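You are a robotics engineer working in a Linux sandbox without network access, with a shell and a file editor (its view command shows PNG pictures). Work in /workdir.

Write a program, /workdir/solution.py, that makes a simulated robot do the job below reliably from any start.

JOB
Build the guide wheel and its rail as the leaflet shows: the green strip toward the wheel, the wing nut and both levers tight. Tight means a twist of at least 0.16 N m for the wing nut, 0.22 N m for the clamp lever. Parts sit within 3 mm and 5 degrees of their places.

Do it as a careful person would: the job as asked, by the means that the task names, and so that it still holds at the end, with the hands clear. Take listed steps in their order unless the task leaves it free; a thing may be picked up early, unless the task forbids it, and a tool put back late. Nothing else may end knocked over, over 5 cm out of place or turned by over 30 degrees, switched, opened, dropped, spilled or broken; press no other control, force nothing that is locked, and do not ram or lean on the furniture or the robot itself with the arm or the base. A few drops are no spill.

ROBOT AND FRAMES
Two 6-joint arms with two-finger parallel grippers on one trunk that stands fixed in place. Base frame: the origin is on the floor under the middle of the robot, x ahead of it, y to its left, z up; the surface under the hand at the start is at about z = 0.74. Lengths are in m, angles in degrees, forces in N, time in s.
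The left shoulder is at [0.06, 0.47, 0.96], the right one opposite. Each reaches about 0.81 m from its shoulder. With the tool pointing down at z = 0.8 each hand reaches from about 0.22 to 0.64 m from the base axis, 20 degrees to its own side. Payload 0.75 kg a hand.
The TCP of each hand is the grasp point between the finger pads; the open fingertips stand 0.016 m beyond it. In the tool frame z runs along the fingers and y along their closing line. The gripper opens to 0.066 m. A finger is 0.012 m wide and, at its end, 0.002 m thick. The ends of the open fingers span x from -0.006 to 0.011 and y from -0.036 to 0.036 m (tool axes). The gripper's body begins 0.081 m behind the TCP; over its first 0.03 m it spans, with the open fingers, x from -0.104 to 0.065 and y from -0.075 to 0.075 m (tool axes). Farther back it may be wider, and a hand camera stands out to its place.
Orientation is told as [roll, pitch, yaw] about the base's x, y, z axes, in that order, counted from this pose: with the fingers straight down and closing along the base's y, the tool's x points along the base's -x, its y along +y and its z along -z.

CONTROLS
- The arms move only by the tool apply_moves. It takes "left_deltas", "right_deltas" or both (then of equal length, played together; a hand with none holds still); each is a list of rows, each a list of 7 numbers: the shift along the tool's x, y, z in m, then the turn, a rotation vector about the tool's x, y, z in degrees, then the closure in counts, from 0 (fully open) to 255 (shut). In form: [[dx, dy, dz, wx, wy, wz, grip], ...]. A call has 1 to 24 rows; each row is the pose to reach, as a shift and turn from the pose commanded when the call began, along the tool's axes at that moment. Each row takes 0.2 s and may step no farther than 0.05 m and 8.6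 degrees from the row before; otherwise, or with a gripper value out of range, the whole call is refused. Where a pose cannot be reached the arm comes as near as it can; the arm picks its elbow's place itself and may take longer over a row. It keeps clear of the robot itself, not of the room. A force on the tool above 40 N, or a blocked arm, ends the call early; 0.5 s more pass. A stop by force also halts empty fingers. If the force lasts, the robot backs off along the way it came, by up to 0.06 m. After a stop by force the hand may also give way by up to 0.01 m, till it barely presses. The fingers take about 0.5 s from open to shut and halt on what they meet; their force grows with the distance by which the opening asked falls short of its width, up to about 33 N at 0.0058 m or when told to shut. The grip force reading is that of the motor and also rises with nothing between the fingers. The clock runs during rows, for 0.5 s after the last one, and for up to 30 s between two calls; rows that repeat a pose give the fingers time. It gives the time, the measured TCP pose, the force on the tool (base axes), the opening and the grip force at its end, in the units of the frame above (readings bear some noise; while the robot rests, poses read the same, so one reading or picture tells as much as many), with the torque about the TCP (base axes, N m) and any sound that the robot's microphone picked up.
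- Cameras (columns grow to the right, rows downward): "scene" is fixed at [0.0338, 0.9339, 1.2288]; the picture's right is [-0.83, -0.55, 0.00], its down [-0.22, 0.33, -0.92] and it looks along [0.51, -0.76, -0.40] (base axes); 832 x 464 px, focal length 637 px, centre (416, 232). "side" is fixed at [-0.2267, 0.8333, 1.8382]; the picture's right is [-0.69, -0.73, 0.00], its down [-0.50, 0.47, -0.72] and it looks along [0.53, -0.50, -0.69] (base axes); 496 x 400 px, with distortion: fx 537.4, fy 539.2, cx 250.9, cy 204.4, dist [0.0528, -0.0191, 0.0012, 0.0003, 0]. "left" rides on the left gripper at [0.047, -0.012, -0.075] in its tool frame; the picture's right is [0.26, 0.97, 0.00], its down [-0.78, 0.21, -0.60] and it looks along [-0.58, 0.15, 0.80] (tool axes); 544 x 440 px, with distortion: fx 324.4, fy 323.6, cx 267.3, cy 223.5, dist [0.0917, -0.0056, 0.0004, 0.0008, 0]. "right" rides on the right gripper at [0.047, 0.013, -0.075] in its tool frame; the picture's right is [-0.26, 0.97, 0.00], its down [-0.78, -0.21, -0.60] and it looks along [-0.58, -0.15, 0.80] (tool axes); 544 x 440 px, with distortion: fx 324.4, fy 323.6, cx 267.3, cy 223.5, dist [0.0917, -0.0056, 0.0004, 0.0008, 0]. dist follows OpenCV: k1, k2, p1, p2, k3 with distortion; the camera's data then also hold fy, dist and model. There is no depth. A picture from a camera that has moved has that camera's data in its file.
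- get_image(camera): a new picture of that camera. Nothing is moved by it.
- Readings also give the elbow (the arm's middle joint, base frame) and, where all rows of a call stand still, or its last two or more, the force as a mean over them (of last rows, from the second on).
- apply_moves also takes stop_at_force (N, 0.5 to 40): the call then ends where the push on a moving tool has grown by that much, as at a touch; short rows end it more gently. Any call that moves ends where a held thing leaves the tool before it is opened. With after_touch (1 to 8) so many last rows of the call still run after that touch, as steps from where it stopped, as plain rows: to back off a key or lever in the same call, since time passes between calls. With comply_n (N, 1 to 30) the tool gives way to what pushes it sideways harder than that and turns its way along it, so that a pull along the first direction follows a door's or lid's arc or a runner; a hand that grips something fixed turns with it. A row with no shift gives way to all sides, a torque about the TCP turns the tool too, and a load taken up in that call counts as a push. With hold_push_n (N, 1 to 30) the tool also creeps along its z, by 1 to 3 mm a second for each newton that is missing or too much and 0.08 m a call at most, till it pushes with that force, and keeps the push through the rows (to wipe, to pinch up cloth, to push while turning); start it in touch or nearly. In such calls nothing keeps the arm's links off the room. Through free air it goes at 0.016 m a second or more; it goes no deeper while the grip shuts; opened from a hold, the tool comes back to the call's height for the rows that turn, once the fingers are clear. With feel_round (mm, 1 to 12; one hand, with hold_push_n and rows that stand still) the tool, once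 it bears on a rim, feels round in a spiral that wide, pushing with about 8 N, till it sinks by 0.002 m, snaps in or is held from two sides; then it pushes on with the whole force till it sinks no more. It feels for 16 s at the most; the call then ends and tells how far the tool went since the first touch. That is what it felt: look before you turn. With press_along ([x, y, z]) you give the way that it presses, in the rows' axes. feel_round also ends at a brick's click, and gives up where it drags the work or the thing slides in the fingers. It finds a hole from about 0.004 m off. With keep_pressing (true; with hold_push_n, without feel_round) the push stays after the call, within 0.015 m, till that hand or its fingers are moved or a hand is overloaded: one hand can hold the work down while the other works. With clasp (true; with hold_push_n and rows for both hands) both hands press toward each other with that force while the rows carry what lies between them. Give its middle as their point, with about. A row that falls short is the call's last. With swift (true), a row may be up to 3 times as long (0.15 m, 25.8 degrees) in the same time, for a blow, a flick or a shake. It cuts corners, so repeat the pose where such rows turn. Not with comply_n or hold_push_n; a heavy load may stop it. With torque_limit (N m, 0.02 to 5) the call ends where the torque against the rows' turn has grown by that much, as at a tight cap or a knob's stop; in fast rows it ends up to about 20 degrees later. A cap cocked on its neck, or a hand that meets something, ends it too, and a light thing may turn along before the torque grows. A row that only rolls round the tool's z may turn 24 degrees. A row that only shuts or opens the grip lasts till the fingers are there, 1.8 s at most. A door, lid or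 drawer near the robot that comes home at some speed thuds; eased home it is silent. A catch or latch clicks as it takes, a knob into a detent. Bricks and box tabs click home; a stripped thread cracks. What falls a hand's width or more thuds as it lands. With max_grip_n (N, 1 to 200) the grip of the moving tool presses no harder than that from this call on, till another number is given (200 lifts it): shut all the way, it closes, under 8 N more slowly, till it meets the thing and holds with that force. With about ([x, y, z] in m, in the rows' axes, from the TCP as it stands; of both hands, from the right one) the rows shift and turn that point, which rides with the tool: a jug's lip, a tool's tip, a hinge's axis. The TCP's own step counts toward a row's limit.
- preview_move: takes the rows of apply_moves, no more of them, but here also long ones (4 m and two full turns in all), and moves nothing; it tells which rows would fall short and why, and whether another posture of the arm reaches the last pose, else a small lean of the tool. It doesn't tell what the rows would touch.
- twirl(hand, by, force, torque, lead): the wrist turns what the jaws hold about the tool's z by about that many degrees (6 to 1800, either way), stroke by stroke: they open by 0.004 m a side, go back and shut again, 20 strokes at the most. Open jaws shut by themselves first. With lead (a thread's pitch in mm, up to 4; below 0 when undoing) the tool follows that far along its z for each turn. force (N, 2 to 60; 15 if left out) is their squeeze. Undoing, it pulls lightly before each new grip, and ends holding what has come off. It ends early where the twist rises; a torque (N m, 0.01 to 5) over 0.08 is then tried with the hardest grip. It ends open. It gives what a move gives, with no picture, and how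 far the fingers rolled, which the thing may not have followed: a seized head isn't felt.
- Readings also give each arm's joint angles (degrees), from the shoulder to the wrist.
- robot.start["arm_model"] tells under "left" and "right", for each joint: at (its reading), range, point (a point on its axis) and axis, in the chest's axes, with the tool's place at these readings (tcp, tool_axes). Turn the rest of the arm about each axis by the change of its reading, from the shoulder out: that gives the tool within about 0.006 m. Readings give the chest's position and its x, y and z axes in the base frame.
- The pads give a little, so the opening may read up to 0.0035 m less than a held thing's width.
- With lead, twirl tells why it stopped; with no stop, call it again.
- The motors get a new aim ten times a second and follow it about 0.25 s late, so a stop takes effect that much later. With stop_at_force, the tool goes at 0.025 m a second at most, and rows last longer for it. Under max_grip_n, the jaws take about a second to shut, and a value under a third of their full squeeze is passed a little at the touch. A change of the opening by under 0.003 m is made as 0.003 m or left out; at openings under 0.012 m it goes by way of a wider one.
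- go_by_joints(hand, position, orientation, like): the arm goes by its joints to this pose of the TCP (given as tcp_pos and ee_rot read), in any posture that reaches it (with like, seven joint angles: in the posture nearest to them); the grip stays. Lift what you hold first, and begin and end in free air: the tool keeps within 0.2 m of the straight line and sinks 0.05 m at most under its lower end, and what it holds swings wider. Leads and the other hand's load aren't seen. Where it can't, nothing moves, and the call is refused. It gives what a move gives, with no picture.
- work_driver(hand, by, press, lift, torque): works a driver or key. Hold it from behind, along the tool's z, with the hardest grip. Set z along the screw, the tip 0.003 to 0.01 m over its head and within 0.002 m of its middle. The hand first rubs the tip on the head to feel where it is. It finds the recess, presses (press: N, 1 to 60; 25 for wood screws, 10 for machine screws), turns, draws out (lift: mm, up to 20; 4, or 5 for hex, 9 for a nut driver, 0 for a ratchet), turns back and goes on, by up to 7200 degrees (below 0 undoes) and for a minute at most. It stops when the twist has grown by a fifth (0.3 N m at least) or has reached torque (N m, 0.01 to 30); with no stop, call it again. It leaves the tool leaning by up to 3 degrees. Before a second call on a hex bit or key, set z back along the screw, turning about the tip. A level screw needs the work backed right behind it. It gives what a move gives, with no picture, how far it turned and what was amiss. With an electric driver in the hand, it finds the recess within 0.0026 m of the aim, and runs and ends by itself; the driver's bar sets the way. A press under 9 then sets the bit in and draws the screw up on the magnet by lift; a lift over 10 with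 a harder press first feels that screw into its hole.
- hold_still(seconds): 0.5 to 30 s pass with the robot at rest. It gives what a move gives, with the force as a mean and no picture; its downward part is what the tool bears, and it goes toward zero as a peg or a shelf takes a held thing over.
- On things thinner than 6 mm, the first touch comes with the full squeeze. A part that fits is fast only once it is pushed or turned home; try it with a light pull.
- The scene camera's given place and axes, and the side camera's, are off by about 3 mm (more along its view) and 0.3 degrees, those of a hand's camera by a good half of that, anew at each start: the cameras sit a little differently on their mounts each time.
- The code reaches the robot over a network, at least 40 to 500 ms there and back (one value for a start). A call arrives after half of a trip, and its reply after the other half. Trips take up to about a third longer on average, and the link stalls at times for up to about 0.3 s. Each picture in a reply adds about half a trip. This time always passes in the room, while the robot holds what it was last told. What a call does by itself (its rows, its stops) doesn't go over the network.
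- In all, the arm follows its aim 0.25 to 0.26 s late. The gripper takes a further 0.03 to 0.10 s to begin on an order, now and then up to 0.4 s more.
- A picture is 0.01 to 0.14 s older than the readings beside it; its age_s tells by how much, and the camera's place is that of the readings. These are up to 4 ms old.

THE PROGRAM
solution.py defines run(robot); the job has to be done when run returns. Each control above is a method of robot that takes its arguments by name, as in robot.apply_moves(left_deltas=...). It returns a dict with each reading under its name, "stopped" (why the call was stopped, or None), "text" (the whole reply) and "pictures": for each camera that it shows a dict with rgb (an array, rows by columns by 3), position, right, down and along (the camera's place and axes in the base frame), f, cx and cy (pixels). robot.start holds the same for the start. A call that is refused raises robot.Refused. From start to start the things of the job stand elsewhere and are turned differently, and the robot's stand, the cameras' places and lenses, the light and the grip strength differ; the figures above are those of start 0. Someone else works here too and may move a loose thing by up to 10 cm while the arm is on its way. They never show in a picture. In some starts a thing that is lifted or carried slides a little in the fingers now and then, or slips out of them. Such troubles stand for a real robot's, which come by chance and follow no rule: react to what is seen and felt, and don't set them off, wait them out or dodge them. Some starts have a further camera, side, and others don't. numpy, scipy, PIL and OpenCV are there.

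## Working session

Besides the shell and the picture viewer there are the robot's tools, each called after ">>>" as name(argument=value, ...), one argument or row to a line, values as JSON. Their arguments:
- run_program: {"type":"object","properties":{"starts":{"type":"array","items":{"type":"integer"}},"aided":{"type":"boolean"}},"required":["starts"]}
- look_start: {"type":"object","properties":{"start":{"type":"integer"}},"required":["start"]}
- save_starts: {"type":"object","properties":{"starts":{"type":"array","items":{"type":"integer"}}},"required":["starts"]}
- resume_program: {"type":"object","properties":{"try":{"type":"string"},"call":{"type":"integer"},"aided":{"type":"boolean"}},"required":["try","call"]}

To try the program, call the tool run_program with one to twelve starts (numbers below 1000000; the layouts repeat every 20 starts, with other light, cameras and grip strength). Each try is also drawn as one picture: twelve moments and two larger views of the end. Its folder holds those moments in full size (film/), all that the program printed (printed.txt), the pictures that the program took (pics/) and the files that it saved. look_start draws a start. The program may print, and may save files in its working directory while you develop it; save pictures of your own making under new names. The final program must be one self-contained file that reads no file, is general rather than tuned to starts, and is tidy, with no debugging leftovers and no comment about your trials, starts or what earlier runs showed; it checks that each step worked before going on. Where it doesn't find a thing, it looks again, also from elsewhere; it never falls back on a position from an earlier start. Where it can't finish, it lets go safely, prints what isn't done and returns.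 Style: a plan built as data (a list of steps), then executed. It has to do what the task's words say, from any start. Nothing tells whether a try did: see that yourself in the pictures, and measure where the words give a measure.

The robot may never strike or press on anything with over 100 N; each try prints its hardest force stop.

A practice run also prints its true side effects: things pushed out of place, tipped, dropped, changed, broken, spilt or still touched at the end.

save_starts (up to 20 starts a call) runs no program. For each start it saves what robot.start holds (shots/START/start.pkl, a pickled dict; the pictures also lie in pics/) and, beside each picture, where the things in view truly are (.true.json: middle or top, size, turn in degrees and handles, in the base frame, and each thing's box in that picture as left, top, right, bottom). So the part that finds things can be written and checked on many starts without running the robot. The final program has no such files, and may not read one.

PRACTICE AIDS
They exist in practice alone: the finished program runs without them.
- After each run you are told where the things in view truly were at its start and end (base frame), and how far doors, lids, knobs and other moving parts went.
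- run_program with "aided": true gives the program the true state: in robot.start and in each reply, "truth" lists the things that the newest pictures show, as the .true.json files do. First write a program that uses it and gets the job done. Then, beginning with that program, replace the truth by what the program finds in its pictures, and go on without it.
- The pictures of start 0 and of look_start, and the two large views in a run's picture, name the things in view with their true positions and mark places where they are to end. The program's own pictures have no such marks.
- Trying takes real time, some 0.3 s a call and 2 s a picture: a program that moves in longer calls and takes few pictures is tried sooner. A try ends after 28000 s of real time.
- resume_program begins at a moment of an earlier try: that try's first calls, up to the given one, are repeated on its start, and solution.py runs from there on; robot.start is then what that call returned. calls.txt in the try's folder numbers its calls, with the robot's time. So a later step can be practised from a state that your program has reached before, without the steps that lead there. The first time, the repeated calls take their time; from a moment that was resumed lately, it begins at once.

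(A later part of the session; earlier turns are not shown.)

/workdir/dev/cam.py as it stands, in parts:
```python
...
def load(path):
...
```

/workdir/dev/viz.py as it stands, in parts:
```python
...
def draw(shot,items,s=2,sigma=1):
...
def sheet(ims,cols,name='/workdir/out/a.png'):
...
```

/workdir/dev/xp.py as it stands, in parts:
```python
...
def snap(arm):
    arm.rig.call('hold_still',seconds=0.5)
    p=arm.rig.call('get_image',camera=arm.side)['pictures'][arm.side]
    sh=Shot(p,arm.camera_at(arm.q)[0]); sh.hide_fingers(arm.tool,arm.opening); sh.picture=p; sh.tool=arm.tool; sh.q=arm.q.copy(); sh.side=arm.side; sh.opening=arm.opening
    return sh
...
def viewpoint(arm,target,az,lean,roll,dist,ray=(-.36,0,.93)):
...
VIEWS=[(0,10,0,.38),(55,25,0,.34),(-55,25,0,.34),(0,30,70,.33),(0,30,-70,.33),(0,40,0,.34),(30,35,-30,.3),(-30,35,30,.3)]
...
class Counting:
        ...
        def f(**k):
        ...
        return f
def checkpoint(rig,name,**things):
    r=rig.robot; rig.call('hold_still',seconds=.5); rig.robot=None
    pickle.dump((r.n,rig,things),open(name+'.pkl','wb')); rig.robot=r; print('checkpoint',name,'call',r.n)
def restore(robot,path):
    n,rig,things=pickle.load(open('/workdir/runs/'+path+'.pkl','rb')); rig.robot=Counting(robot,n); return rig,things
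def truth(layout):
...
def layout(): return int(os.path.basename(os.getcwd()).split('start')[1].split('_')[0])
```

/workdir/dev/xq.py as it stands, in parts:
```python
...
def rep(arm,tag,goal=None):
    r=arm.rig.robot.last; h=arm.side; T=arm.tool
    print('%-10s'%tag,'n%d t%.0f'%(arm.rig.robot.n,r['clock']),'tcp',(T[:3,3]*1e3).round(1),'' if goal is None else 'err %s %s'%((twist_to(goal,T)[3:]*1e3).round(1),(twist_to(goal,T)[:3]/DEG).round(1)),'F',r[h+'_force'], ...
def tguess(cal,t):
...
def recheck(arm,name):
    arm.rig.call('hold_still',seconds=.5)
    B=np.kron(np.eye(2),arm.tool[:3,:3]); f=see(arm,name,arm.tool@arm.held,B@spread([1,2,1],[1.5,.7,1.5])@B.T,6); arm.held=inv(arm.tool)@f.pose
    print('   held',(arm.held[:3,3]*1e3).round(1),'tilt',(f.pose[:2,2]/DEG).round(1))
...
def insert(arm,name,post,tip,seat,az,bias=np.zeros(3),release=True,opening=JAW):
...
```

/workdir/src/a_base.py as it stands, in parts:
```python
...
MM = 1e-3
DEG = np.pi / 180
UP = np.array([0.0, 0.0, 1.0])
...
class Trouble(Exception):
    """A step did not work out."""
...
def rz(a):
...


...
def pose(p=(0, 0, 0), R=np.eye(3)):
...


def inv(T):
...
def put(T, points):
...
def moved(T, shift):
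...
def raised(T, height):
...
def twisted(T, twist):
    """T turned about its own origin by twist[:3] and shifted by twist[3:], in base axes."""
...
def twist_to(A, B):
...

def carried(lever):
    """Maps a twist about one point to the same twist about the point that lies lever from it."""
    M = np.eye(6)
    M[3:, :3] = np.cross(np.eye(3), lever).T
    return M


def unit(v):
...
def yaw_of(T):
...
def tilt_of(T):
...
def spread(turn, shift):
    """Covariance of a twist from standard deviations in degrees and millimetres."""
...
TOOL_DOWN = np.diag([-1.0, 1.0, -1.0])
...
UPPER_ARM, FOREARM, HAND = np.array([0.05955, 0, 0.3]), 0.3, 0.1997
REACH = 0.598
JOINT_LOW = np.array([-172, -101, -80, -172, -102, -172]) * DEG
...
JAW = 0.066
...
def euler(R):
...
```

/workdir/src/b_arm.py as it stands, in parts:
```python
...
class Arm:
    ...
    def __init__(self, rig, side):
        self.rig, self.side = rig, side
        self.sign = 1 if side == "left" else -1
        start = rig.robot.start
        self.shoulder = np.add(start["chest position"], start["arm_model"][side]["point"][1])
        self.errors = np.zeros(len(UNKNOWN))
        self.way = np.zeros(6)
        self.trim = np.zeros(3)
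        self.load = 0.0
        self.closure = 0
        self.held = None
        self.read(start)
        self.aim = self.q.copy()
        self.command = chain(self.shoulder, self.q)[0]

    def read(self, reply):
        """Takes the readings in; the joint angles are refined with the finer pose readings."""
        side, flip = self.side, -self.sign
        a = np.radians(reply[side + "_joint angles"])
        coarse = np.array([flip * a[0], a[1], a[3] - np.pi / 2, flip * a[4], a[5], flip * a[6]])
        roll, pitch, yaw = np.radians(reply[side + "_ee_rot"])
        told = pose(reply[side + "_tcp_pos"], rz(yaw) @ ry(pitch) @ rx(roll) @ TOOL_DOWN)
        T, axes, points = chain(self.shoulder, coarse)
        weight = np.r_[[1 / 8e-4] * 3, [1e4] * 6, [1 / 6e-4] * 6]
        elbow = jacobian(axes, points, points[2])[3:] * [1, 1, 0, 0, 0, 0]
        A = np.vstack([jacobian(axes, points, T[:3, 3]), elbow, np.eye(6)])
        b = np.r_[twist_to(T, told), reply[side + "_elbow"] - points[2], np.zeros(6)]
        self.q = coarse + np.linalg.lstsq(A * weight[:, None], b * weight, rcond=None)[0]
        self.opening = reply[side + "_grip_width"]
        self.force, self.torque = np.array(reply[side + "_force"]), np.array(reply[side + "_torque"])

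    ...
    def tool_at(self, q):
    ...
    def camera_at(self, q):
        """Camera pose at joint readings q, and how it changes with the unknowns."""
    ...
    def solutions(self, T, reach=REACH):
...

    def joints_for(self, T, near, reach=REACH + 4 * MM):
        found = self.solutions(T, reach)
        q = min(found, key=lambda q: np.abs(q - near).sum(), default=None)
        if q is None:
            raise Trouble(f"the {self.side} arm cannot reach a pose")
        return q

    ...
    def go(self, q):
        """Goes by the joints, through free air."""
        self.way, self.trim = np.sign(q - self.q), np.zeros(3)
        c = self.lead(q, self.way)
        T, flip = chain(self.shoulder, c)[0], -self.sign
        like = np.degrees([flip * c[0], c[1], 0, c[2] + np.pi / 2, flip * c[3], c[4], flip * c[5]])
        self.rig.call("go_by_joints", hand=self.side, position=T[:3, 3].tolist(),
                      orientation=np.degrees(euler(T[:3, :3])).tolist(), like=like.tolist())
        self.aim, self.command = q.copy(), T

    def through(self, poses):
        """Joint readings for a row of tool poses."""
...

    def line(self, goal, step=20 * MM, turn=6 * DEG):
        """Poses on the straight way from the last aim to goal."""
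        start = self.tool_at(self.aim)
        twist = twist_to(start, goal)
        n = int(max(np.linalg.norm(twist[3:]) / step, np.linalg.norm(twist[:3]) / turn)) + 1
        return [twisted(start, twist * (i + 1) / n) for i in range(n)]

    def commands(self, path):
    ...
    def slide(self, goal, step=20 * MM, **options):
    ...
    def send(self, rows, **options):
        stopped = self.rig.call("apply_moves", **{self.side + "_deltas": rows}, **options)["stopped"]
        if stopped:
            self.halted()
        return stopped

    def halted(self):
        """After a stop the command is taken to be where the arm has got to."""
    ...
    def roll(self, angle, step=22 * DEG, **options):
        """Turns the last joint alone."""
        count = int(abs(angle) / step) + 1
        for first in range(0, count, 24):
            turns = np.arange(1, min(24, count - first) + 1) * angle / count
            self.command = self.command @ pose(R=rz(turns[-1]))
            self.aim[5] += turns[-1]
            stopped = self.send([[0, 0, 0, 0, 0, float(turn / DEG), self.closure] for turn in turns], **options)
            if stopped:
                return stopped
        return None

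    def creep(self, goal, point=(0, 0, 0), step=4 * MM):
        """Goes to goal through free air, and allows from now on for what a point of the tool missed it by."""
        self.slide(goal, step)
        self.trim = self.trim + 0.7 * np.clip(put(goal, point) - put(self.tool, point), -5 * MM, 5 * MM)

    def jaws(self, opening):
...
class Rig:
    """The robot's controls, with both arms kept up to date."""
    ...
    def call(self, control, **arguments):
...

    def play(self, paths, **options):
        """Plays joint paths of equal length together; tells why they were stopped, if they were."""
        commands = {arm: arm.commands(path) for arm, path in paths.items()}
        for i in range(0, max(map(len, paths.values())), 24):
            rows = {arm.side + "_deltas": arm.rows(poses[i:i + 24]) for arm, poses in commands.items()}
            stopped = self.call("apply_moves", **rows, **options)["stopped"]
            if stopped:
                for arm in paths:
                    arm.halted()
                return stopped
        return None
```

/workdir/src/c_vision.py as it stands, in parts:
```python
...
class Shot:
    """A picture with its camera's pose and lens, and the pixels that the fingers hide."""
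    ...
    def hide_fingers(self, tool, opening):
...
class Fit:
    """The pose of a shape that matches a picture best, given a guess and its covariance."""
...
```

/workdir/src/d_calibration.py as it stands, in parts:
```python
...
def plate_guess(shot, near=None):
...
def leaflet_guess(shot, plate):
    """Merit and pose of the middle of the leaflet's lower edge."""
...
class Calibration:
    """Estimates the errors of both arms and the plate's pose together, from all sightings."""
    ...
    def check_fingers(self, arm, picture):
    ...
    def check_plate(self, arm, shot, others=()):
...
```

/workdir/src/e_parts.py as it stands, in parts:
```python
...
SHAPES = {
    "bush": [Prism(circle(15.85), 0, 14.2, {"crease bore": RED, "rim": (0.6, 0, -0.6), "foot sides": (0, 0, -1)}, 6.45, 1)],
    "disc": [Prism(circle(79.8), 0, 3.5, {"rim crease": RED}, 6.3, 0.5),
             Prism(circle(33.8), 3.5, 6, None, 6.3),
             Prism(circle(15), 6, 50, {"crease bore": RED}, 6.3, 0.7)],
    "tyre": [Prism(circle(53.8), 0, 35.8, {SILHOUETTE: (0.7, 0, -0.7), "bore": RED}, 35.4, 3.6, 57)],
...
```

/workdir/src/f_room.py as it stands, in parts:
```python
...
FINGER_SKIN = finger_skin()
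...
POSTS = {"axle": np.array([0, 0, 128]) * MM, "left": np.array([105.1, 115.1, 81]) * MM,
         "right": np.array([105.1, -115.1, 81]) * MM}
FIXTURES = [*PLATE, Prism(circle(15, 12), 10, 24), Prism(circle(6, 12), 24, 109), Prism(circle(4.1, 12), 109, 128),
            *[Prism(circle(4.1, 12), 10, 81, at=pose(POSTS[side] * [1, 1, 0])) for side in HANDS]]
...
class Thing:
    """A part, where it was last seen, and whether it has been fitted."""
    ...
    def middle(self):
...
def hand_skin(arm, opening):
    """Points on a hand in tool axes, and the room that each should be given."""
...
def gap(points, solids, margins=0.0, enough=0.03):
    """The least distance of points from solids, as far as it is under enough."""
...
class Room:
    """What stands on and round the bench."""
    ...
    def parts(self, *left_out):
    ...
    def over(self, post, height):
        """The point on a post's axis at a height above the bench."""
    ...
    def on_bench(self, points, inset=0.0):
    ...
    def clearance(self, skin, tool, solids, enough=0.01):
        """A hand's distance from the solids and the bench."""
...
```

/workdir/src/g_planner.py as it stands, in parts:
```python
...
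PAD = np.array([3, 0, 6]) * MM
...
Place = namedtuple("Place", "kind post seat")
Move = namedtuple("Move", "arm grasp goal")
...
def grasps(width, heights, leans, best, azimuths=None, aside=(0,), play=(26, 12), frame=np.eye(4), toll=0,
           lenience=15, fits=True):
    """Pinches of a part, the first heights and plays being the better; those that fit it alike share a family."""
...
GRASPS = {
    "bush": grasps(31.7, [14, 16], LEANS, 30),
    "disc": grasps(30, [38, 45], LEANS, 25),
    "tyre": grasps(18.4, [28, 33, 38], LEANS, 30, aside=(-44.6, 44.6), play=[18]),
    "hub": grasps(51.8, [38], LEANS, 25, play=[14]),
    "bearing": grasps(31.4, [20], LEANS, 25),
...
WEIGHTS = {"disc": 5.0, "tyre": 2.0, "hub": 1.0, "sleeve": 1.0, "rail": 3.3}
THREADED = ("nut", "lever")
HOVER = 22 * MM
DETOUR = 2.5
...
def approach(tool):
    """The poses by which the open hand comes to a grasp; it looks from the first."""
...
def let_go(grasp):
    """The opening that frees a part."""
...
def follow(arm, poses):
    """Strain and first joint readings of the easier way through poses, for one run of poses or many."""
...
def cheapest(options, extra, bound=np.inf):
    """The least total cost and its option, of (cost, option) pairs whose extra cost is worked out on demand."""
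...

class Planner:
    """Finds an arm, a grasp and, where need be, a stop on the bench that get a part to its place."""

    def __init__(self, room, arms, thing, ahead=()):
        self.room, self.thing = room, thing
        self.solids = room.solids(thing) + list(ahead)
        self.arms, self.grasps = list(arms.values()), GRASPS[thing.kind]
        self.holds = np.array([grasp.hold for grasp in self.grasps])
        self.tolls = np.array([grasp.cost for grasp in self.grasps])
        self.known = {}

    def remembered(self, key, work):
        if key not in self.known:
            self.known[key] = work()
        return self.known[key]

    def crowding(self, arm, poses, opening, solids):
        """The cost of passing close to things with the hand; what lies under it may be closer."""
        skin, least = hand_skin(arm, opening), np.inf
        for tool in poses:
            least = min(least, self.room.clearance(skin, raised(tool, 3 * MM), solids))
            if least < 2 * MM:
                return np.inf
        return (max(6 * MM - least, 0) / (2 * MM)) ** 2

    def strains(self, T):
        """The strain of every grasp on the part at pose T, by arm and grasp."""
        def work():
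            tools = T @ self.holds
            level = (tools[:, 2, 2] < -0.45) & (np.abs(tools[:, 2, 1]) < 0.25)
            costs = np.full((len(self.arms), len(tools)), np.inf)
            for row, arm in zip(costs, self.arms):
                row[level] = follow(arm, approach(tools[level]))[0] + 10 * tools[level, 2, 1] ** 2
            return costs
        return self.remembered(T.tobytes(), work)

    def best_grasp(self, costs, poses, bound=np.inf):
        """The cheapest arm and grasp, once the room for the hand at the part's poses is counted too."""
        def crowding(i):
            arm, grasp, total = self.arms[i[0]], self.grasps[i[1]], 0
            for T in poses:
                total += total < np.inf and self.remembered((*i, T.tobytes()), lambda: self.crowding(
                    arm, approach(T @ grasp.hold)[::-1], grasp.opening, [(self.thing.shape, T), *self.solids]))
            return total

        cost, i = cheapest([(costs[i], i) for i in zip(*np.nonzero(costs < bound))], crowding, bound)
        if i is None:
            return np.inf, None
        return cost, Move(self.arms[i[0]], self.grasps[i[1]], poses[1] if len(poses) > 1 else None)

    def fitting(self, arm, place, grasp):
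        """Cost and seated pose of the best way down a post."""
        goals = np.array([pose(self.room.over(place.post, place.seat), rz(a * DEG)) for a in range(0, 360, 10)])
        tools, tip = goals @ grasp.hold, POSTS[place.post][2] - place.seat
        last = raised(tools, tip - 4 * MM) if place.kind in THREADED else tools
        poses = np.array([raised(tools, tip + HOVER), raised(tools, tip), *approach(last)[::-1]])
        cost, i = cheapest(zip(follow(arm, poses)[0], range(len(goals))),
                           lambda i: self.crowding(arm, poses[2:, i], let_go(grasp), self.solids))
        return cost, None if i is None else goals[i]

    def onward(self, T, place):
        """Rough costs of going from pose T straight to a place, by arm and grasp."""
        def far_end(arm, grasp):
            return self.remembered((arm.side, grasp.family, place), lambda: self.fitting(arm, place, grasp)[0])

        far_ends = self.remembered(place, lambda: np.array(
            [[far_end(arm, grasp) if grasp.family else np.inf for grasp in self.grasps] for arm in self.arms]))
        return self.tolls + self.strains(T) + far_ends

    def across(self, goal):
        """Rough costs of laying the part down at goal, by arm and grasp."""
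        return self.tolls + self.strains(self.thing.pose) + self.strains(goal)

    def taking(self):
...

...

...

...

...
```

```bash
cd /workdir; python3 - <<'E'
s=open('src/g_planner.py').read()
a=s.index("class Planner:")
s=s[:a]+'''class Planner:
    """Finds an arm, a grasp and, where need be, a stop on the bench that get a part to its place."""

    def __init__(self, room, arms, thing, ahead=()):
        self.room, self.thing = room, thing
        self.solids = room.solids(thing) + list(ahead)
        self.arms, self.grasps = list(arms.values()), GRASPS[thing.kind]
        self.holds = np.array([grasp.hold for grasp in self.grasps])
        self.tolls = np.array([grasp.cost for grasp in self.grasps])
        self.far_ends = {}

    def crowding(self, arm, poses, opening, solids):
        """The cost of passing close to things with the hand; what lies under it may be closer."""
        skin, least = hand_skin(arm, opening), np.inf
        for tool in poses:
            least = min(least, self.room.clearance(skin, raised(tool, 3 * MM), solids))
            if least < 1.5 * MM:
                return np.inf
        return (max(6 * MM - least, 0) / (2 * MM)) ** 2

    def with_strain(self, T, costs):
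        """Costs by arm and grasp, with the strain of grasping the part at pose T added."""
        axes = T[2, :3] @ self.holds[:, :3, :3]
        costs = np.where((axes[:, 2] < -0.45) & (np.abs(axes[:, 1]) < 0.25), costs + 10 * axes[:, 1] ** 2, np.inf)
        for row, arm in zip(costs, self.arms):
            hopeful = np.isfinite(row)
            row[hopeful] += follow(arm, approach(T @ self.holds[hopeful]))[0]
        return costs

    def with_crowding(self, T, costs, bound=np.inf, wanted=1):
        """Costs by arm and grasp, with crowding at pose T added, for as many of the cheapest as are wanted."""
        totals, solids = np.full(costs.shape, np.inf), [(self.thing.shape, T), *self.solids]
        for i in zip(*np.unravel_index(np.argsort(costs, axis=None)[:600], costs.shape)):
            if costs[i] >= bound or (totals <= costs[i] + 0.2).sum() >= wanted:
                break
            grasp = self.grasps[i[1]]
            poses = approach(T @ grasp.hold)[::-1]
            totals[i] = costs[i] + self.crowding(self.arms[i[0]], poses, grasp.opening, solids)
        return totals

    def choice(self, costs, goal=None):
        """The least of the costs, and the move that goes with it."""
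        i, j = np.unravel_index(costs.argmin(), costs.shape)
        return costs[i, j], Move(self.arms[i], self.grasps[j], goal) if costs[i, j] < np.inf else None

    def fitting(self, arm, place, grasp):
        """Cost and seated pose of the best way down a post."""
        goals = np.array([pose(self.room.over(place.post, place.seat), rz(a * DEG)) for a in range(0, 360, 10)])
        tools, tip = goals @ grasp.hold, POSTS[place.post][2] - place.seat
        last = raised(tools, tip - 4 * MM) if place.kind in THREADED else tools
        poses = np.array([raised(tools, tip + HOVER), raised(tools, tip), *approach(last)[::-1]])
        cost, i = cheapest(zip(follow(arm, poses)[0], range(len(goals))),
                           lambda i: self.crowding(arm, poses[2:, i], let_go(grasp), self.solids))
        return cost, None if i is None else goals[i]

    def onward(self, T, place):
        """Costs of going from pose T straight to a place, by arm and grasp, but for the crowding at T."""
        if place not in self.far_ends:
            families = {grasp.family: grasp for grasp in self.grasps if grasp.family}
            ends = [{family: self.fitting(arm, place, grasp)[0] for family, grasp in families.items()}
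                    for arm in self.arms]
            self.far_ends[place] = np.array([[end.get(grasp.family, np.inf) for grasp in self.grasps] for end in ends])
        return self.with_strain(T, self.tolls + self.far_ends[place])

    def takings(self, wanted=1):
        """Costs of the easiest ways to take the part as it lies."""
        T = self.thing.pose
        return self.with_crowding(T, self.with_strain(T, np.tile(self.tolls, (len(self.arms), 1))), wanted=wanted)

    def spots(self):
        """Poses on the bench where the part, lying as it does, has room all round."""
        thing = self.thing
        turns = range(0, 360, 30) if thing.kind in THREADED or tilt_of(thing.pose) > 0.5 else range(0, 360, 60)
        resting = moved(thing.pose, [*-thing.middle[:2], 0])
        for x, y, turn in itertools.product((-0.125, -0.04, 0.05), np.arange(-0.48, 0.49, 0.06), turns):
            T = pose([*put(self.room.plate, [x, y, 0])[:2], 0], rz(turn * DEG)) @ resting
            points = put(T, thing.skin[::3])
            if self.room.on_bench(points) and gap(points, self.solids, enough=0.02) >= 0.02:
                yield T

    def staging(self, goals, onward=None, bound=np.inf):
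        """The best move that lays the part at one of the goals, counting the costs of going on from there."""
        takings, best, options = self.takings(40), (bound, None), []
        for T in goals:
            there, later = self.with_strain(T, takings), onward(T) if onward else np.zeros(1)
            options.append((there.min() + later.min(), len(options), T, there, later))
        for tried, (rough, _, T, there, later) in enumerate(sorted(options)):
            if rough >= best[0] - 0.1 * tried:
                break
            later = self.with_crowding(T, later, best[0] - there.min()).min() if onward else 0
            cost, move = self.choice(self.with_crowding(T, there, best[0] - later), T)
            if cost + later < best[0]:
                best = cost + later, move
        return best if best[1] else (np.inf, None)

    def next_move(self, place):
        """A move straight to the place, or else one that leaves the part better placed on the bench."""
        best = self.choice(self.with_crowding(self.thing.pose, self.onward(self.thing.pose, place)))
        if best[0] > DETOUR + 1:
            cost, move = self.staging(self.spots(), lambda T: self.onward(T, place), best[0] - DETOUR)
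            best = (cost + DETOUR, move) if move else best
        return best
'''
open('src/g_planner.py','w').write(s)
s=open('src/a_base.py').read().replace("REACH = 0.598","REACH = 0.602"); open('src/a_base.py','w').write(s)
s=open('src/b_arm.py').read().replace("reach=REACH + 4 * MM","reach=REACH + 3 * MM"); open('src/b_arm.py','w').write(s)
E
(timeout 280 python3 -u dev/pt.py 0 1 2 3 4 5 6 7 8 9 > /tmp/a.txt 2>&1 &) ; timeout 280 python3 -u dev/pt.py 10 11 12 13 14 15 16 17 18 19 > /tmp/b.txt 2>&1; sleep 5; cat /tmp/a.txt /tmp/b.txt
```

```text
/workdir/src/g_planner.py:191: RuntimeWarning: invalid value encountered in scalar subtract
  cost, move = self.choice(self.with_crowding(T, there, best[0] - later), T)
0|bus 0.5r35|dis 0.3l20|tyr 1.7l40|hub 0.1l25|bea 1.0r35|spa 0.8l20|nut 0.4l20|sle 3.9r>(-12,-18) 1.2l40|sle 1.1r40|lev 4.8r>(-12,-6) 1.6l60|lev 2.4r60|23s
1|bus 0.5r30|dis 0.5l30|tyr 4.4l50|hub 0.5l30|bea 0.5r25|spa 0.5l30|nut 1.2l30|sle 2.8r>(-12,6) 0.3l30|sle 0.2r25|lev 5.8r>(-12,0) 1.6l60|lev 9.3r>(-12,-48) 1.3r60|30s
2|bus 0.3r30|dis 0.4l20|tyr 2.0r40|hub 0.1l25|bea 0.3l25|spa 0.4l20|nut 0.5l15|sle 3.1r>(-12,-6) 0.1l25|sle 0.5r25|lev 5.8r>(-12,6) 1.9l60|lev 1.6r60|31s
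3|bus 0.6r30|dis 0.6l30|tyr 1.8l40|hub 0.2r30|bea 0.2r25|spa 1.0l35|nut 1.0l30|sle 0.1l25|sle 0.5r25|lev 2.8r60|lev 4.3r>(-4,-48) 1.1r60|24s
4|bus 0.4r30|dis 0.9l35|tyr 1.7l40|hub 0.5l35|bea 0.6r25|spa 1.4l35|nut 1.8l35|sle 0.5r25|sle 0.5r20|lev 1.5r60|lev 1.0r60|13s
5|bus 0.5r30|dis 0.3l20|tyr 1.8l40|hub 0.0l25|bea 0.3r20|spa 0.4l20|nut 0.3l20|sle 2.8r>(-12,-0) 0.0l25|sle 3.5r45|lev 5.1r>(-12,6) 1.4l60|lev 1.8r60|30s
6|bus 0.5r30|dis 0.4l20|tyr 2.0l40|hub 0.0l25|bea 0.6r25|spa 0.8l20|nut 0.3l15|sle 2.7r>(-12,6) 0.2l20|sle 0.3r20|lev 2.0r60|lev --|34s
7|bus 0.5r30|dis 0.5l25|tyr 2.1l40|hub 0.0l25|bea 0.2r20|spa 0.6l20|nut 0.3l20|sle 0.0l25|sle 0.3r20|lev 4.5r>(-12,-18) 1.4l60|lev 4.3r>(-12,-24) 1.2r60|28s
8|bus 0.6r30|dis 4.6l50|tyr 3.8l50|hub 3.4l50|bea 0.6r25|spa 0.4r25|nut 3.1l>(-12,12) 0.2r20|sle 8.1r>(-12,18) 5.6l50|sle 0.4r25|lev 4.9r>(-12,-48) 1.8r60|lev --|41s
9|bus 0.6r30|dis 0.5l25|tyr 1.9l40|hub 0.1l20|bea 0.2r20|spa 0.8l20|nut 1.0l15|sle 2.7r>(-12,6) 0.2l20|sle 0.5r25|lev 2.2r60|lev 1.6r60|20s
/workdir/src/g_planner.py:191: RuntimeWarning: invalid value encountered in scalar subtract
  cost, move = self.choice(self.with_crowding(T, there, best[0] - later), T)
10|bus 0.5r30|dis 0.2l20|tyr 1.8r40|hub 0.0l25|bea 0.6r25|spa 0.4l25|nut 0.7l20|sle 2.9r>(-12,0) 0.0l25|sle 2.8r45|lev 4.7r>(-13,6) 1.4l60|lev 1.8r60|28s
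11|bus 0.2l30|dis 0.3l25|tyr 1.8l40|hub 0.0l25|bea 0.4r20|spa 0.6l20|nut 0.7l20|sle 2.7r40|sle 0.5r25|lev 3.0r60|lev 4.0r>(-4,-30) 0.9r60|23s
12|bus 0.4r30|dis 0.5l25|tyr 2.1l40|hub 0.5l25|bea 0.5r20|spa 0.6l20|nut 0.3l20|sle 2.8r>(-12,0) 0.2l20|sle 0.1r30|lev 4.6r>(-12,-18) 1.5l60|lev 4.5r>(-12,-42) 1.3r60|35s
13|bus 0.7r30|dis 0.4l20|tyr 2.0l40|hub 0.1l25|bea 0.4r20|spa 0.8l20|nut 2.6l40|sle 2.8r>(-12,-6) 0.0l25|sle 0.5r25|lev 5.4r>(5,-24) 2.2r60|lev 4.5r>(5,-24) 1.2r60|36s
14|bus 0.9r35|dis 0.4l20|tyr 2.0l25|hub 0.0l25|bea 0.7r35|spa 0.5l20|nut 0.3l15|sle 2.8r>(-12,0) 0.2l20|sle 0.8r35|lev 4.1l>(-4,48) 1.1l60|lev 5.5r>(-12,-30) 1.3r60|31s
15|bus 0.5r30|dis 0.4l20|tyr 2.0l40|hub 0.2l20|bea 0.1r25|spa 0.4l25|nut 3.9l>(-12,-6) 0.2l20|sle 0.1l20|sle 0.4r25|lev 5.0r>(-12,-18) 1.8l60|lev --|33s
16|bus 0.1l30|dis 0.1r30|tyr 1.8l40|hub 0.2l30|bea 0.7r25|spa 0.9l30|nut 1.1l30|sle 3.0r>(-12,0) 0.0l25|sle 0.5r25|lev 3.1r55|lev 4.2r>(-12,-24) 1.2r60|25s
17|bus 0.7r35|dis 0.3l20|tyr 2.0l40|hub 0.0l25|bea 0.2l30|spa 0.8l20|nut 0.5l15|sle 2.7r>(-12,0) 0.1l20|sle 0.4r25|lev 4.2l>(-4,36) 1.2l60|lev 1.7r60|28s
18|bus 0.4r30|dis 0.3l20|tyr 1.9l40|hub 0.0l25|bea 0.2l30|spa 0.4l20|nut 0.5l20|sle 0.0l25|sle 0.1r30|lev 5.0r>(-12,-12) 1.8l60|lev --|26s
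```

```bash
cd /workdir; python3 - <<'E'
s=open('src/g_planner.py').read()
s=s.replace('''            cost, move = self.choice(self.with_crowding(T, there, best[0] - later), T)
            if cost + later < best[0]:
                best = cost + later, move
''','''            if later < best[0]:
                cost, move = self.choice(self.with_crowding(T, there, best[0] - later), T)
                best = min(best, (cost + later, move), key=lambda pair: pair[0])
''')
open('src/g_planner.py','w').write(s)
s=open('src/b_arm.py').read()
s=s.replace("        self.held = None\n","        self.thing, self.held = None, None\n")
s=s.replace('''        self.rig.call("go_by_joints", hand=self.side, position=T[:3, 3].tolist(),
                      orientation=np.degrees(euler(T[:3, :3])).tolist(), like=like.tolist())
        self.aim, self.command = q.copy(), T
''','''        self.rig.move([self], "go_by_joints", hand=self.side, position=T[:3, 3].tolist(),
                      orientation=np.degrees(euler(T[:3, :3])).tolist(), like=like.tolist())
        self.aim, self.command = q.copy(), T
''')
s=s.replace('''        stopped = self.rig.call("apply_moves", **{self.side + "_deltas": rows}, **options)["stopped"]
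        if stopped:
            self.halted()
        return stopped
''','''        return self.rig.move([self], "apply_moves", **{self.side + "_deltas": rows}, **options)
''')
s=s.replace('''    def play(self, paths, **options):
        """Plays joint paths of equal length together; tells why they were stopped, if they were."""
''','''    def move(self, arms, control, **arguments):
        """Calls a control that moves arms, and tells whether it ended at a limit that it was given."""
        stopped = self.call(control, **arguments)["stopped"]
        if stopped:
            for arm in arms:
                arm.halted()
            if not {"stop_at_force", "torque_limit"} & set(arguments):
                raise Trouble(f"a move was stopped: {stopped}")
        return bool(stopped)

    def play(self, paths, **options):
        """Plays joint paths of equal length together."""
''')
s=s.replace('''            stopped = self.call("apply_moves", **rows, **options)["stopped"]
            if stopped:
                for arm in paths:
                    arm.halted()
                return stopped
        return None''','''            if self.move(paths, "apply_moves", **rows, **options):
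                return True
        return False''')
s=s.replace('''            stopped = self.send([[0, 0, 0, 0, 0, float(turn / DEG), self.closure] for turn in turns], **options)
            if stopped:
                return stopped
        return None
''','''            if self.send([[0, 0, 0, 0, 0, float(turn / DEG), self.closure] for turn in turns], **options):
                return True
        return False
''')
open('src/b_arm.py','w').write(s)
E
cat > src/h_cell.py <<'E'
from g_planner import *  # DEV


# ---------------------------------------------------------------- moving about the bench

PARK = np.array([0.3, 0.45, 1.0])
PASSING = 20 * MM
SWEEP = np.array([0.7, 0.7, 0.5, 0.2, 0.25, 0.1])
SHOULDER = np.eye(6)[1]
LIFTS = sorted(itertools.product(np.array([0, 7, 15, 28]) * DEG, repeat=2), key=sum)


def bearing(arm, point):
    return np.arctan2(*(point - arm.shoulder)[1::-1])


class Cell:
    """The robot at its bench: it moves the arms clear of things, and looks."""

    def __init__(self, robot):
        self.rig = Rig(robot)
        self.arms = self.rig.arms
        scene = Shot(robot.start["pictures"]["scene"])
        plate = plate_guess(scene)[1]
        self.room = Room(plate, leaflet_guess(scene, plate)[1])
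        self.calibration = Calibration(self.arms, plate)

    def look(self, arm):
        self.rig.call("hold_still", seconds=0.5)
        shot = Shot(self.rig.call("get_image", camera=arm.side)["pictures"][arm.side], arm.camera_at(arm.q)[0])
        shot.hide_fingers(arm.tool, arm.opening)
        return shot

    def leeway(self, arm, corners):
        """By how much the hand and its load clear things, beyond what is asked, on a way through joint readings."""
        points, margins = hand_skin(arm, arm.opening)
        if arm.thing:
            carried_points = put(arm.held, arm.thing.skin)
            points, margins = np.vstack([points, carried_points]), np.r_[margins, 0 * carried_points[:, 0]]
        tools = np.array([arm.tool_at(q) for a, b in itertools.pairwise(corners)
                          for q in np.linspace(a, b, int(np.linalg.norm(SWEEP * (b - a)) / 0.02) + 2)])
        solids = self.room.solids(arm.thing)
        gaps = np.array([self.room.clearance((points, margins), T, solids, PASSING) for T in tools])
        gone = np.r_[0, np.cumsum(np.linalg.norm(np.diff(tools[:, :3, 3], axis=0), axis=1))]
        asked = np.minimum(PASSING, np.minimum(gaps[0] + 0.2 * gone, gaps[-1] + 0.2 * (gone[-1] - gone)))
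        return (gaps - asked).min() + 2 * MM

    def travel(self, arm, poses):
        """Goes to the first of the poses, in a posture that can go on through the rest, and high enough on the way."""
        cost, near = follow(arm, poses)
        q = arm.joints_for(poses[0], near if cost < np.inf else arm.aim)
        ways = [[arm.aim, arm.aim - first * SHOULDER, q - last * SHOULDER, q] for first, last in LIFTS]
        shortfall, way = cheapest([(0, way) for way in ways], lambda way: max(-self.leeway(arm, way), 0), 0.8 * PASSING)
        if way is None:
            raise Trouble(f"the {arm.side} arm has no free way")
        for a, b in itertools.pairwise(way):
            for q in np.linspace(a, b, int(np.ceil(np.abs(SWEEP * (b - a)).max() / 0.6)) + 1)[1:]:
                arm.go(q)

    def park(self, arm):
        place = pose(PARK * [1, arm.sign, 1], TOOL_DOWN)
        if np.abs(twist_to(arm.tool, place)[3:]).max() > 0.05:
            self.travel(arm, [place])

    def call_up(self, arm, poses):
        """Sends one arm to the first of the poses, with the other one out of its way."""
        for other in self.arms.values():
            if other is not arm:
                self.park(other)
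        self.travel(arm, poses)
E
cat > src/j_handling.py <<'E'
from h_cell import *  # DEV


# ---------------------------------------------------------------- taking, laying and threading parts

STRIDE = 6 * MM
HELD_UP = 3 * MM
SPIRAL = np.array([[np.cos(a), np.sin(a), 0] for a in np.arange(40) * np.pi / 4]) * np.linspace(1, 5, 40)[:, None] * MM


class Handler(Cell):
    """Takes parts up, lays them down and threads them on posts."""

    def sight(self, arm, thing, guess, doubt, search):
        shot = self.look(arm)
        return Fit(shot, thing.shape, guess, doubt, search, [(FIXTURES, self.room.plate), *self.room.parts(thing)])

    def check_lying(self, arm, thing):
        """Makes sure of a loose part's pose from close by."""
        fit = self.sight(arm, thing, thing.pose, spread([0.3, 0.3, 5] if thing.kind != "lever" else 4, [4, 4, 1.5]), 10)
        if fit.score < 0.3:
            raise Trouble(f"the {thing.kind} is not where it was")
        thing.pose = fit.pose

    def check_hold(self, arm):
        """Makes sure of how a part sits in the fingers."""
        axes = np.kron(np.eye(2), arm.tool[:3, :3])
        fit = self.sight(arm, arm.thing, arm.tool @ arm.held, axes @ spread([1, 2, 1], [1.5, 0.7, 1.5]) @ axes.T, 6)
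        arm.held = inv(arm.tool) @ fit.pose

    def come_to(self, arm, thing, grasp):
        """Sets the open fingers round a part."""
        self.check_lying(arm, thing)
        arm.jaws(grasp.opening)
        arm.creep(approach(thing.pose @ grasp.hold)[1], PAD, 15 * MM)
        self.check_lying(arm, thing)
        tool = thing.pose @ grasp.hold
        arm.creep(raised(tool, 7 * MM), PAD)
        arm.slide(tool, 4 * MM)
        if np.linalg.norm(put(tool, PAD) - put(arm.tool, PAD)) > 4.5 * MM:
            raise Trouble(f"the fingers do not get round the {thing.kind}")

    def shut(self, arm, thing, grasp):
        arm.jaws(0)
        if not -4.5 * MM < arm.opening - grasp.width < 3.5 * MM:
            raise Trouble(f"the fingers do not hold the {thing.kind} as they should")
        arm.thing, arm.held = thing, inv(arm.tool) @ thing.pose
        arm.held[1, 3] -= put(arm.held @ grasp.hold, PAD)[1]

    def take(self, thing, move):
        arm, grasp = move.arm, move.grasp
        self.call_up(arm, approach(thing.pose @ grasp.hold))
        self.come_to(arm, thing, grasp)
        self.shut(arm, thing, grasp)
        arm.load = WEIGHTS.get(thing.kind, 0)
        arm.slide(raised(arm.tool, 30 * MM), 8 * MM)
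        self.check_hold(arm)

    def release(self, arm, grasp):
        """Eases off, lets go and backs away."""
        arm.load, tool = 0, arm.tool
        arm.slide(tool)
        arm.thing.pose, arm.thing = tool @ arm.held, None
        arm.jaws(let_go(grasp))
        for T in approach(tool)[1::-1]:
            arm.slide(T, 10 * MM)
        arm.jaws(JAW)

    def lay(self, move):
        arm, thing = move.arm, move.arm.thing
        tool = move.goal @ move.grasp.hold
        self.travel(arm, [raised(tool, 30 * MM), *approach(tool)[::-1]])
        self.check_hold(arm)
        lowest = min(put(tool @ arm.held, thing.skin)[:, 2].min(), put(tool, FINGER_SKIN)[:, 2].min() - 2 * MM)
        tool = raised(tool, self.room.plate[2, 3] - lowest)
        arm.creep(raised(tool, 8 * MM), PAD, 8 * MM)
        arm.slide(raised(tool, -1 * MM), 3 * MM)
        self.release(arm, move.grasp)
        thing.pose = moved(move.goal, (thing.middle - put(move.goal @ inv(thing.pose), thing.middle)) * [1, 1, 0])
        self.check_lying(arm, thing)

    def bring(self, tools, point=None):
        """Moves the hands to their poses in short straight steps, together."""
        self.rig.play({arm: arm.through(arm.line(T, count=3)) for arm, T in tools.items()})

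    def lower(self, seated, points, height, end):
        """Lowers a held part from a height over its seated pose, and feels round wherever it is held up.

        points tells for each hand the point of the part whose height counts. Returns the heights reached.
        """
        aside = {arm: np.zeros(3) for arm in points}

        def offset(arm):
            return put(arm.tool @ arm.held, points[arm]) - put(seated, points[arm])

        def held_up(arm):
            return offset(arm)[2] > max(height, 0) + HELD_UP

        def aim(arm, more=0):
            return moved(seated, aside[arm] + more + UP * height) @ inv(arm.held)

        while height > end:
            height = max(height - STRIDE, end)
            self.rig.play({arm: arm.through([aim(arm, UP * STRIDE / 2), aim(arm)]) for arm in points})
            for turns in np.split(SPIRAL, 10):
                stuck = [arm for arm in points if held_up(arm)]
                if stuck:
                    self.rig.play({arm: arm.through([aim(arm, more) for more in turns]) for arm in stuck})
            if any(map(held_up, points)):
                break
        return [offset(arm)[2] for arm in points]

    def hover(self, arms, seated, height):
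        """Brings a held part truly over its posts, from higher up."""
        for above in (14 * MM, 8 * MM, 3 * MM):
            goals = {arm: raised(seated, height + above) @ inv(arm.held) for arm in arms}
            self.rig.play({arm: arm.through(arm.line(goal, count=2)) for arm, goal in goals.items()})
            for arm, goal in goals.items():
                arm.allow_for(goal, put(arm.held, arms[arm]))

    def offer(self, arm, place, grasp):
        """Carries a part over its post; returns its seated pose and the height of the post's tip over that."""
        cost, seated = Planner(self.room, self.arms, arm.thing).fitting(arm, place, grasp)
        tip = POSTS[place.post][2] - place.seat
        self.travel(arm, [raised(seated, h) @ grasp.hold for h in (tip + HOVER, tip, 0)])
        self.check_hold(arm)
        self.hover({arm: np.zeros(3)}, seated, tip)
        return seated, tip

    def thread(self, arm, place, grasp):
        thing = arm.thing
        seated, tip = self.offer(arm, place, grasp)
        reached = self.lower(seated, {arm: np.zeros(3)}, tip + 3 * MM, -3 * MM)[0]
        if reached > HELD_UP:
            raise Trouble(f"the {thing.kind} does not go down its post")
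        self.release(arm, grasp)
        thing.pose, thing.fitted = seated, True
        self.sight(arm, thing, seated, spread([1, 1, 5], [1, 1, 3]), 8)
E
python3 - <<'E'
s=open('/workdir/src/b_arm.py').read()
s=s.replace('''    def line(self, goal, step=20 * MM, turn=6 * DEG):
        """Poses on the straight way from the last aim to goal."""
        start = self.tool_at(self.aim)
        twist = twist_to(start, goal)
        n = int(max(np.linalg.norm(twist[3:]) / step, np.linalg.norm(twist[:3]) / turn)) + 1
        return [twisted(start, twist * (i + 1) / n) for i in range(n)]
''','''    def line(self, goal, step=20 * MM, count=None):
        """Poses on the straight way from the last aim to goal."""
        return between(self.tool_at(self.aim), goal, step, count)
''')
s=s.replace('''    def creep(self, goal, point=(0, 0, 0), step=4 * MM):
        """Goes to goal through free air, and allows from now on for what a point of the tool missed it by."""
        self.slide(goal, step)
        self.trim = self.trim + 0.7 * np.clip(put(goal, point) - put(self.tool, point), -5 * MM, 5 * MM)
''','''    def allow_for(self, goal, point):
        """Allows from now on for what a point of the tool has missed its goal by."""
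        self.trim = self.trim + 0.7 * np.clip(put(goal, point) - put(self.tool, point), -5 * MM, 5 * MM)

    def creep(self, goal, point, step=4 * MM):
        self.slide(goal, step)
        self.allow_for(goal, point)
''')
open('/workdir/src/b_arm.py','w').write(s)
s=open('/workdir/src/a_base.py').read()
s=s.replace('''def carried(lever):''','''def between(start, goal, step, count=None):
    """Poses on the straight way from start to goal: so many, or else in steps no longer than the given one."""
    twist = twist_to(start, goal)
    count = count or int(max(np.linalg.norm(twist[3:]) / step, np.linalg.norm(twist[:3]) / (6 * DEG))) + 1
    return [twisted(start, twist * (i + 1) / count) for i in range(count)]


def carried(lever):''')
open('/workdir/src/a_base.py','w').write(s)
E
cat > dev/xr.py <<'E'
"dev wrapper round the real classes"
from harness import *
import importlib,glob,os,json
TOP=sorted(os.path.basename(f)[:-3] for f in glob.glob('/workdir/src/?_*.py'))[-1]
M=importlib.import_module(TOP); globals().update({k:v for k,v in vars(M).items() if not k.startswith('__')})
from viz import draw,sheet,save
from xp import Counting,truth,layout,viewpoint,VIEWS
from xq import tguess
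PICS=[]; LOG=[]
def log(*a): LOG.append(' '.join(map(str,a)))
def rep(arm,tag,goal=None):
    r=arm.rig.robot.last; h=arm.side; T=arm.tool; goal=arm.tool_at(arm.aim) if goal is None else goal
    log('%-10s'%tag,h[0],'n%d t%.0f'%(arm.rig.robot.n,r['clock']),'tcp',(T[:3,3]*1e3).round(1),'err',(twist_to(goal,T)[3:]*1e3).round(1),(twist_to(goal,T)[:3]/DEG).round(1),'F',r[h+'_force'],'T',r[h+'_torque'],'w',r[h+'_grip_width'],r['stopped'] or '',*[l for l in r['text'].split('\n') if 'sound' in l or 'heard' in l])
_move=Rig.move
def move(self,arms,control,**k):
    who=sys._getframe(1); names=[]
    while who and len(names)<6: names.append(who.f_code.co_name); who=who.f_back
    tag=next((n for n in names if n not in('play','slide','send','creep','go')),'')
    try: return _move(self,arms,control,**k)
    finally:
        for a in arms:
            if control=='go_by_joints': log('go        ',a.side[0],'n%d'%self.robot.n,(a.q/DEG).round(),self.robot.last['stopped'] or '')
            else:
                rep(a,tag)
                if a.thing: LOG[-1]+=' part %s'%((a.tool@a.held)[:3,3]*1e3-[0,0,740]).round(1)
Rig.move=move
_Fit=Fit.__init__
def fit_init(self,shot,shape,guess,cov,search,others=(),start=None):
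    _Fit(self,shot,shape,guess,cov,search,others,start)
    name=[k for k,v in SHAPES.items() if v is shape]
    if name and not getattr(shot,'quiet',0):
        tw=twist_to(guess,self.pose); im=draw(shot,[(shape,self.pose)],1); who=sys._getframe(2).f_code.co_name
        cv2.putText(im,'%d %s %s %.2f/%d'%(len(PICS),who,name[0],self.score,self.count),(4,16),0,.6,(255,255,0),2); PICS.append(im)
        log('   see',len(PICS)-1,who,name[0],'%.2f/%d'%(self.score,self.count),(tw[:3]/DEG).round(1),(tw[3:]*1e3).round(1),'sd',(np.sqrt(np.diag(self.covariance))[3:]*1e3).round(2),'at',(self.pose[:3,3]*1e3).round(1))
Fit.__init__=fit_init
def dump(cols=5):
    open('log.txt','w').write('\n'.join(LOG)+'\n')
    pickle.dump(PICS,open('pics.pkl','wb'))
def checkpoint(cell,name):
    rig=cell.rig; r=rig.robot; rig.call('hold_still',seconds=.5); rig.robot=None
    pickle.dump((r.n,cell),open(name+'.pkl','wb')); rig.robot=r; print('checkpoint',name,'call',r.n); log('checkpoint',name,r.n)
def restore(robot,path,cls=None):
    n,cell=pickle.load(open('/workdir/runs/'+path+'.pkl','rb')); cell.rig.robot=Counting(robot,n)
    if cls: cell.__class__=cls
    for t in cell.room.things: t.shape=SHAPES[t.kind]
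    return cell
def calibrate(cell):
    st=cell.rig.robot.start; cal=cell.calibration; o=[]
    for h,arm in cell.arms.items(): cal.check_fingers(arm,st['pictures'][h])
    for h,arm in cell.arms.items():
        for v in VIEWS:
            T=viewpoint(arm,put(cal.plate,[.05,0,0]),*v); T=raised(T,max(0,.935-T[2,3]))
            for k in range(8):
                if arm.solutions(T): break
                T=moved(T,-.02*unit((T[:3,3]-arm.shoulder)*[1,1,0]))
            else: o.append('skip'); continue
            cell.call_up(arm,[T]); f=cal.check_plate(arm,cell.look(arm)); o.append('%.2f/%d'%(f.score,f.count)); cell.room.plate=cal.plate
    log(*o); log(cal.plate[:3,3]*1e3,yaw_of(cal.plate)/DEG)
def cheat(cell):
    for k,ts in truth(layout()).items():
        for t in ts:
            if k in SHAPES: cell.room.things.append(Thing(k,tguess(cell.calibration,t)))
PLACES=[Place(k,p,z*MM) for k,p,z in [('bush','axle',24),('disc','axle',38),('tyre','axle',41.3),('hub','axle',57),('bearing','axle',88),('spacer','axle',104),('nut','axle',117),
 ('sleeve','left',10),('sleeve','right',10),('lever','left',68),('lever','right',68)]]
def fetch(cell,p):
    for i in range(3):
        (c,m),t=min([(Planner(cell.room,cell.arms,t).next_move(p),t) for t in cell.room.things if t.kind==p.kind and not t.fitted],key=lambda r:r[0][0])
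        log('PLAN',p,c,m and (m.arm.side,m.grasp.family,m.grasp.width,m.goal is not None and m.goal[:3,3]))
        cell.take(t,m)
        if m.goal is None: return m
        cell.lay(m)
E
cat > dev/pics.py <<'E'
import sys,pickle,cv2,numpy as np
from viz import sheet
P=pickle.load(open('/workdir/runs/'+sys.argv[1]+'/pics.pkl','rb')); a=sys.argv[2:]
cols=int(a[0]); sc=float(a[1]); idx=[j for x in a[2:] for j in (range(int(x.split('-')[0]),min(int(x.split('-')[1])+1,len(P))) if '-' in x else [int(x)])] or range(len(P))
sheet([cv2.resize(P[i],None,fx=sc,fy=sc,interpolation=cv2.INTER_AREA if sc<1 else cv2.INTER_CUBIC) for i in idx],cols)
E
cat > solution.py <<'E'
import sys; sys.path.insert(0,'/workdir/dev')
from xr import *
def run(robot):
    try:
        cell=Handler(Counting(robot)); calibrate(cell); cheat(cell); checkpoint(cell,'cal')
        for p in PLACES[7:9]:
            m=fetch(cell,p); cell.thread(m.arm,p,m.grasp)
        checkpoint(cell,'sleeves')
    finally: dump()
E
cd dev; python3 -c "import xr"
```

```text
(no output)
```

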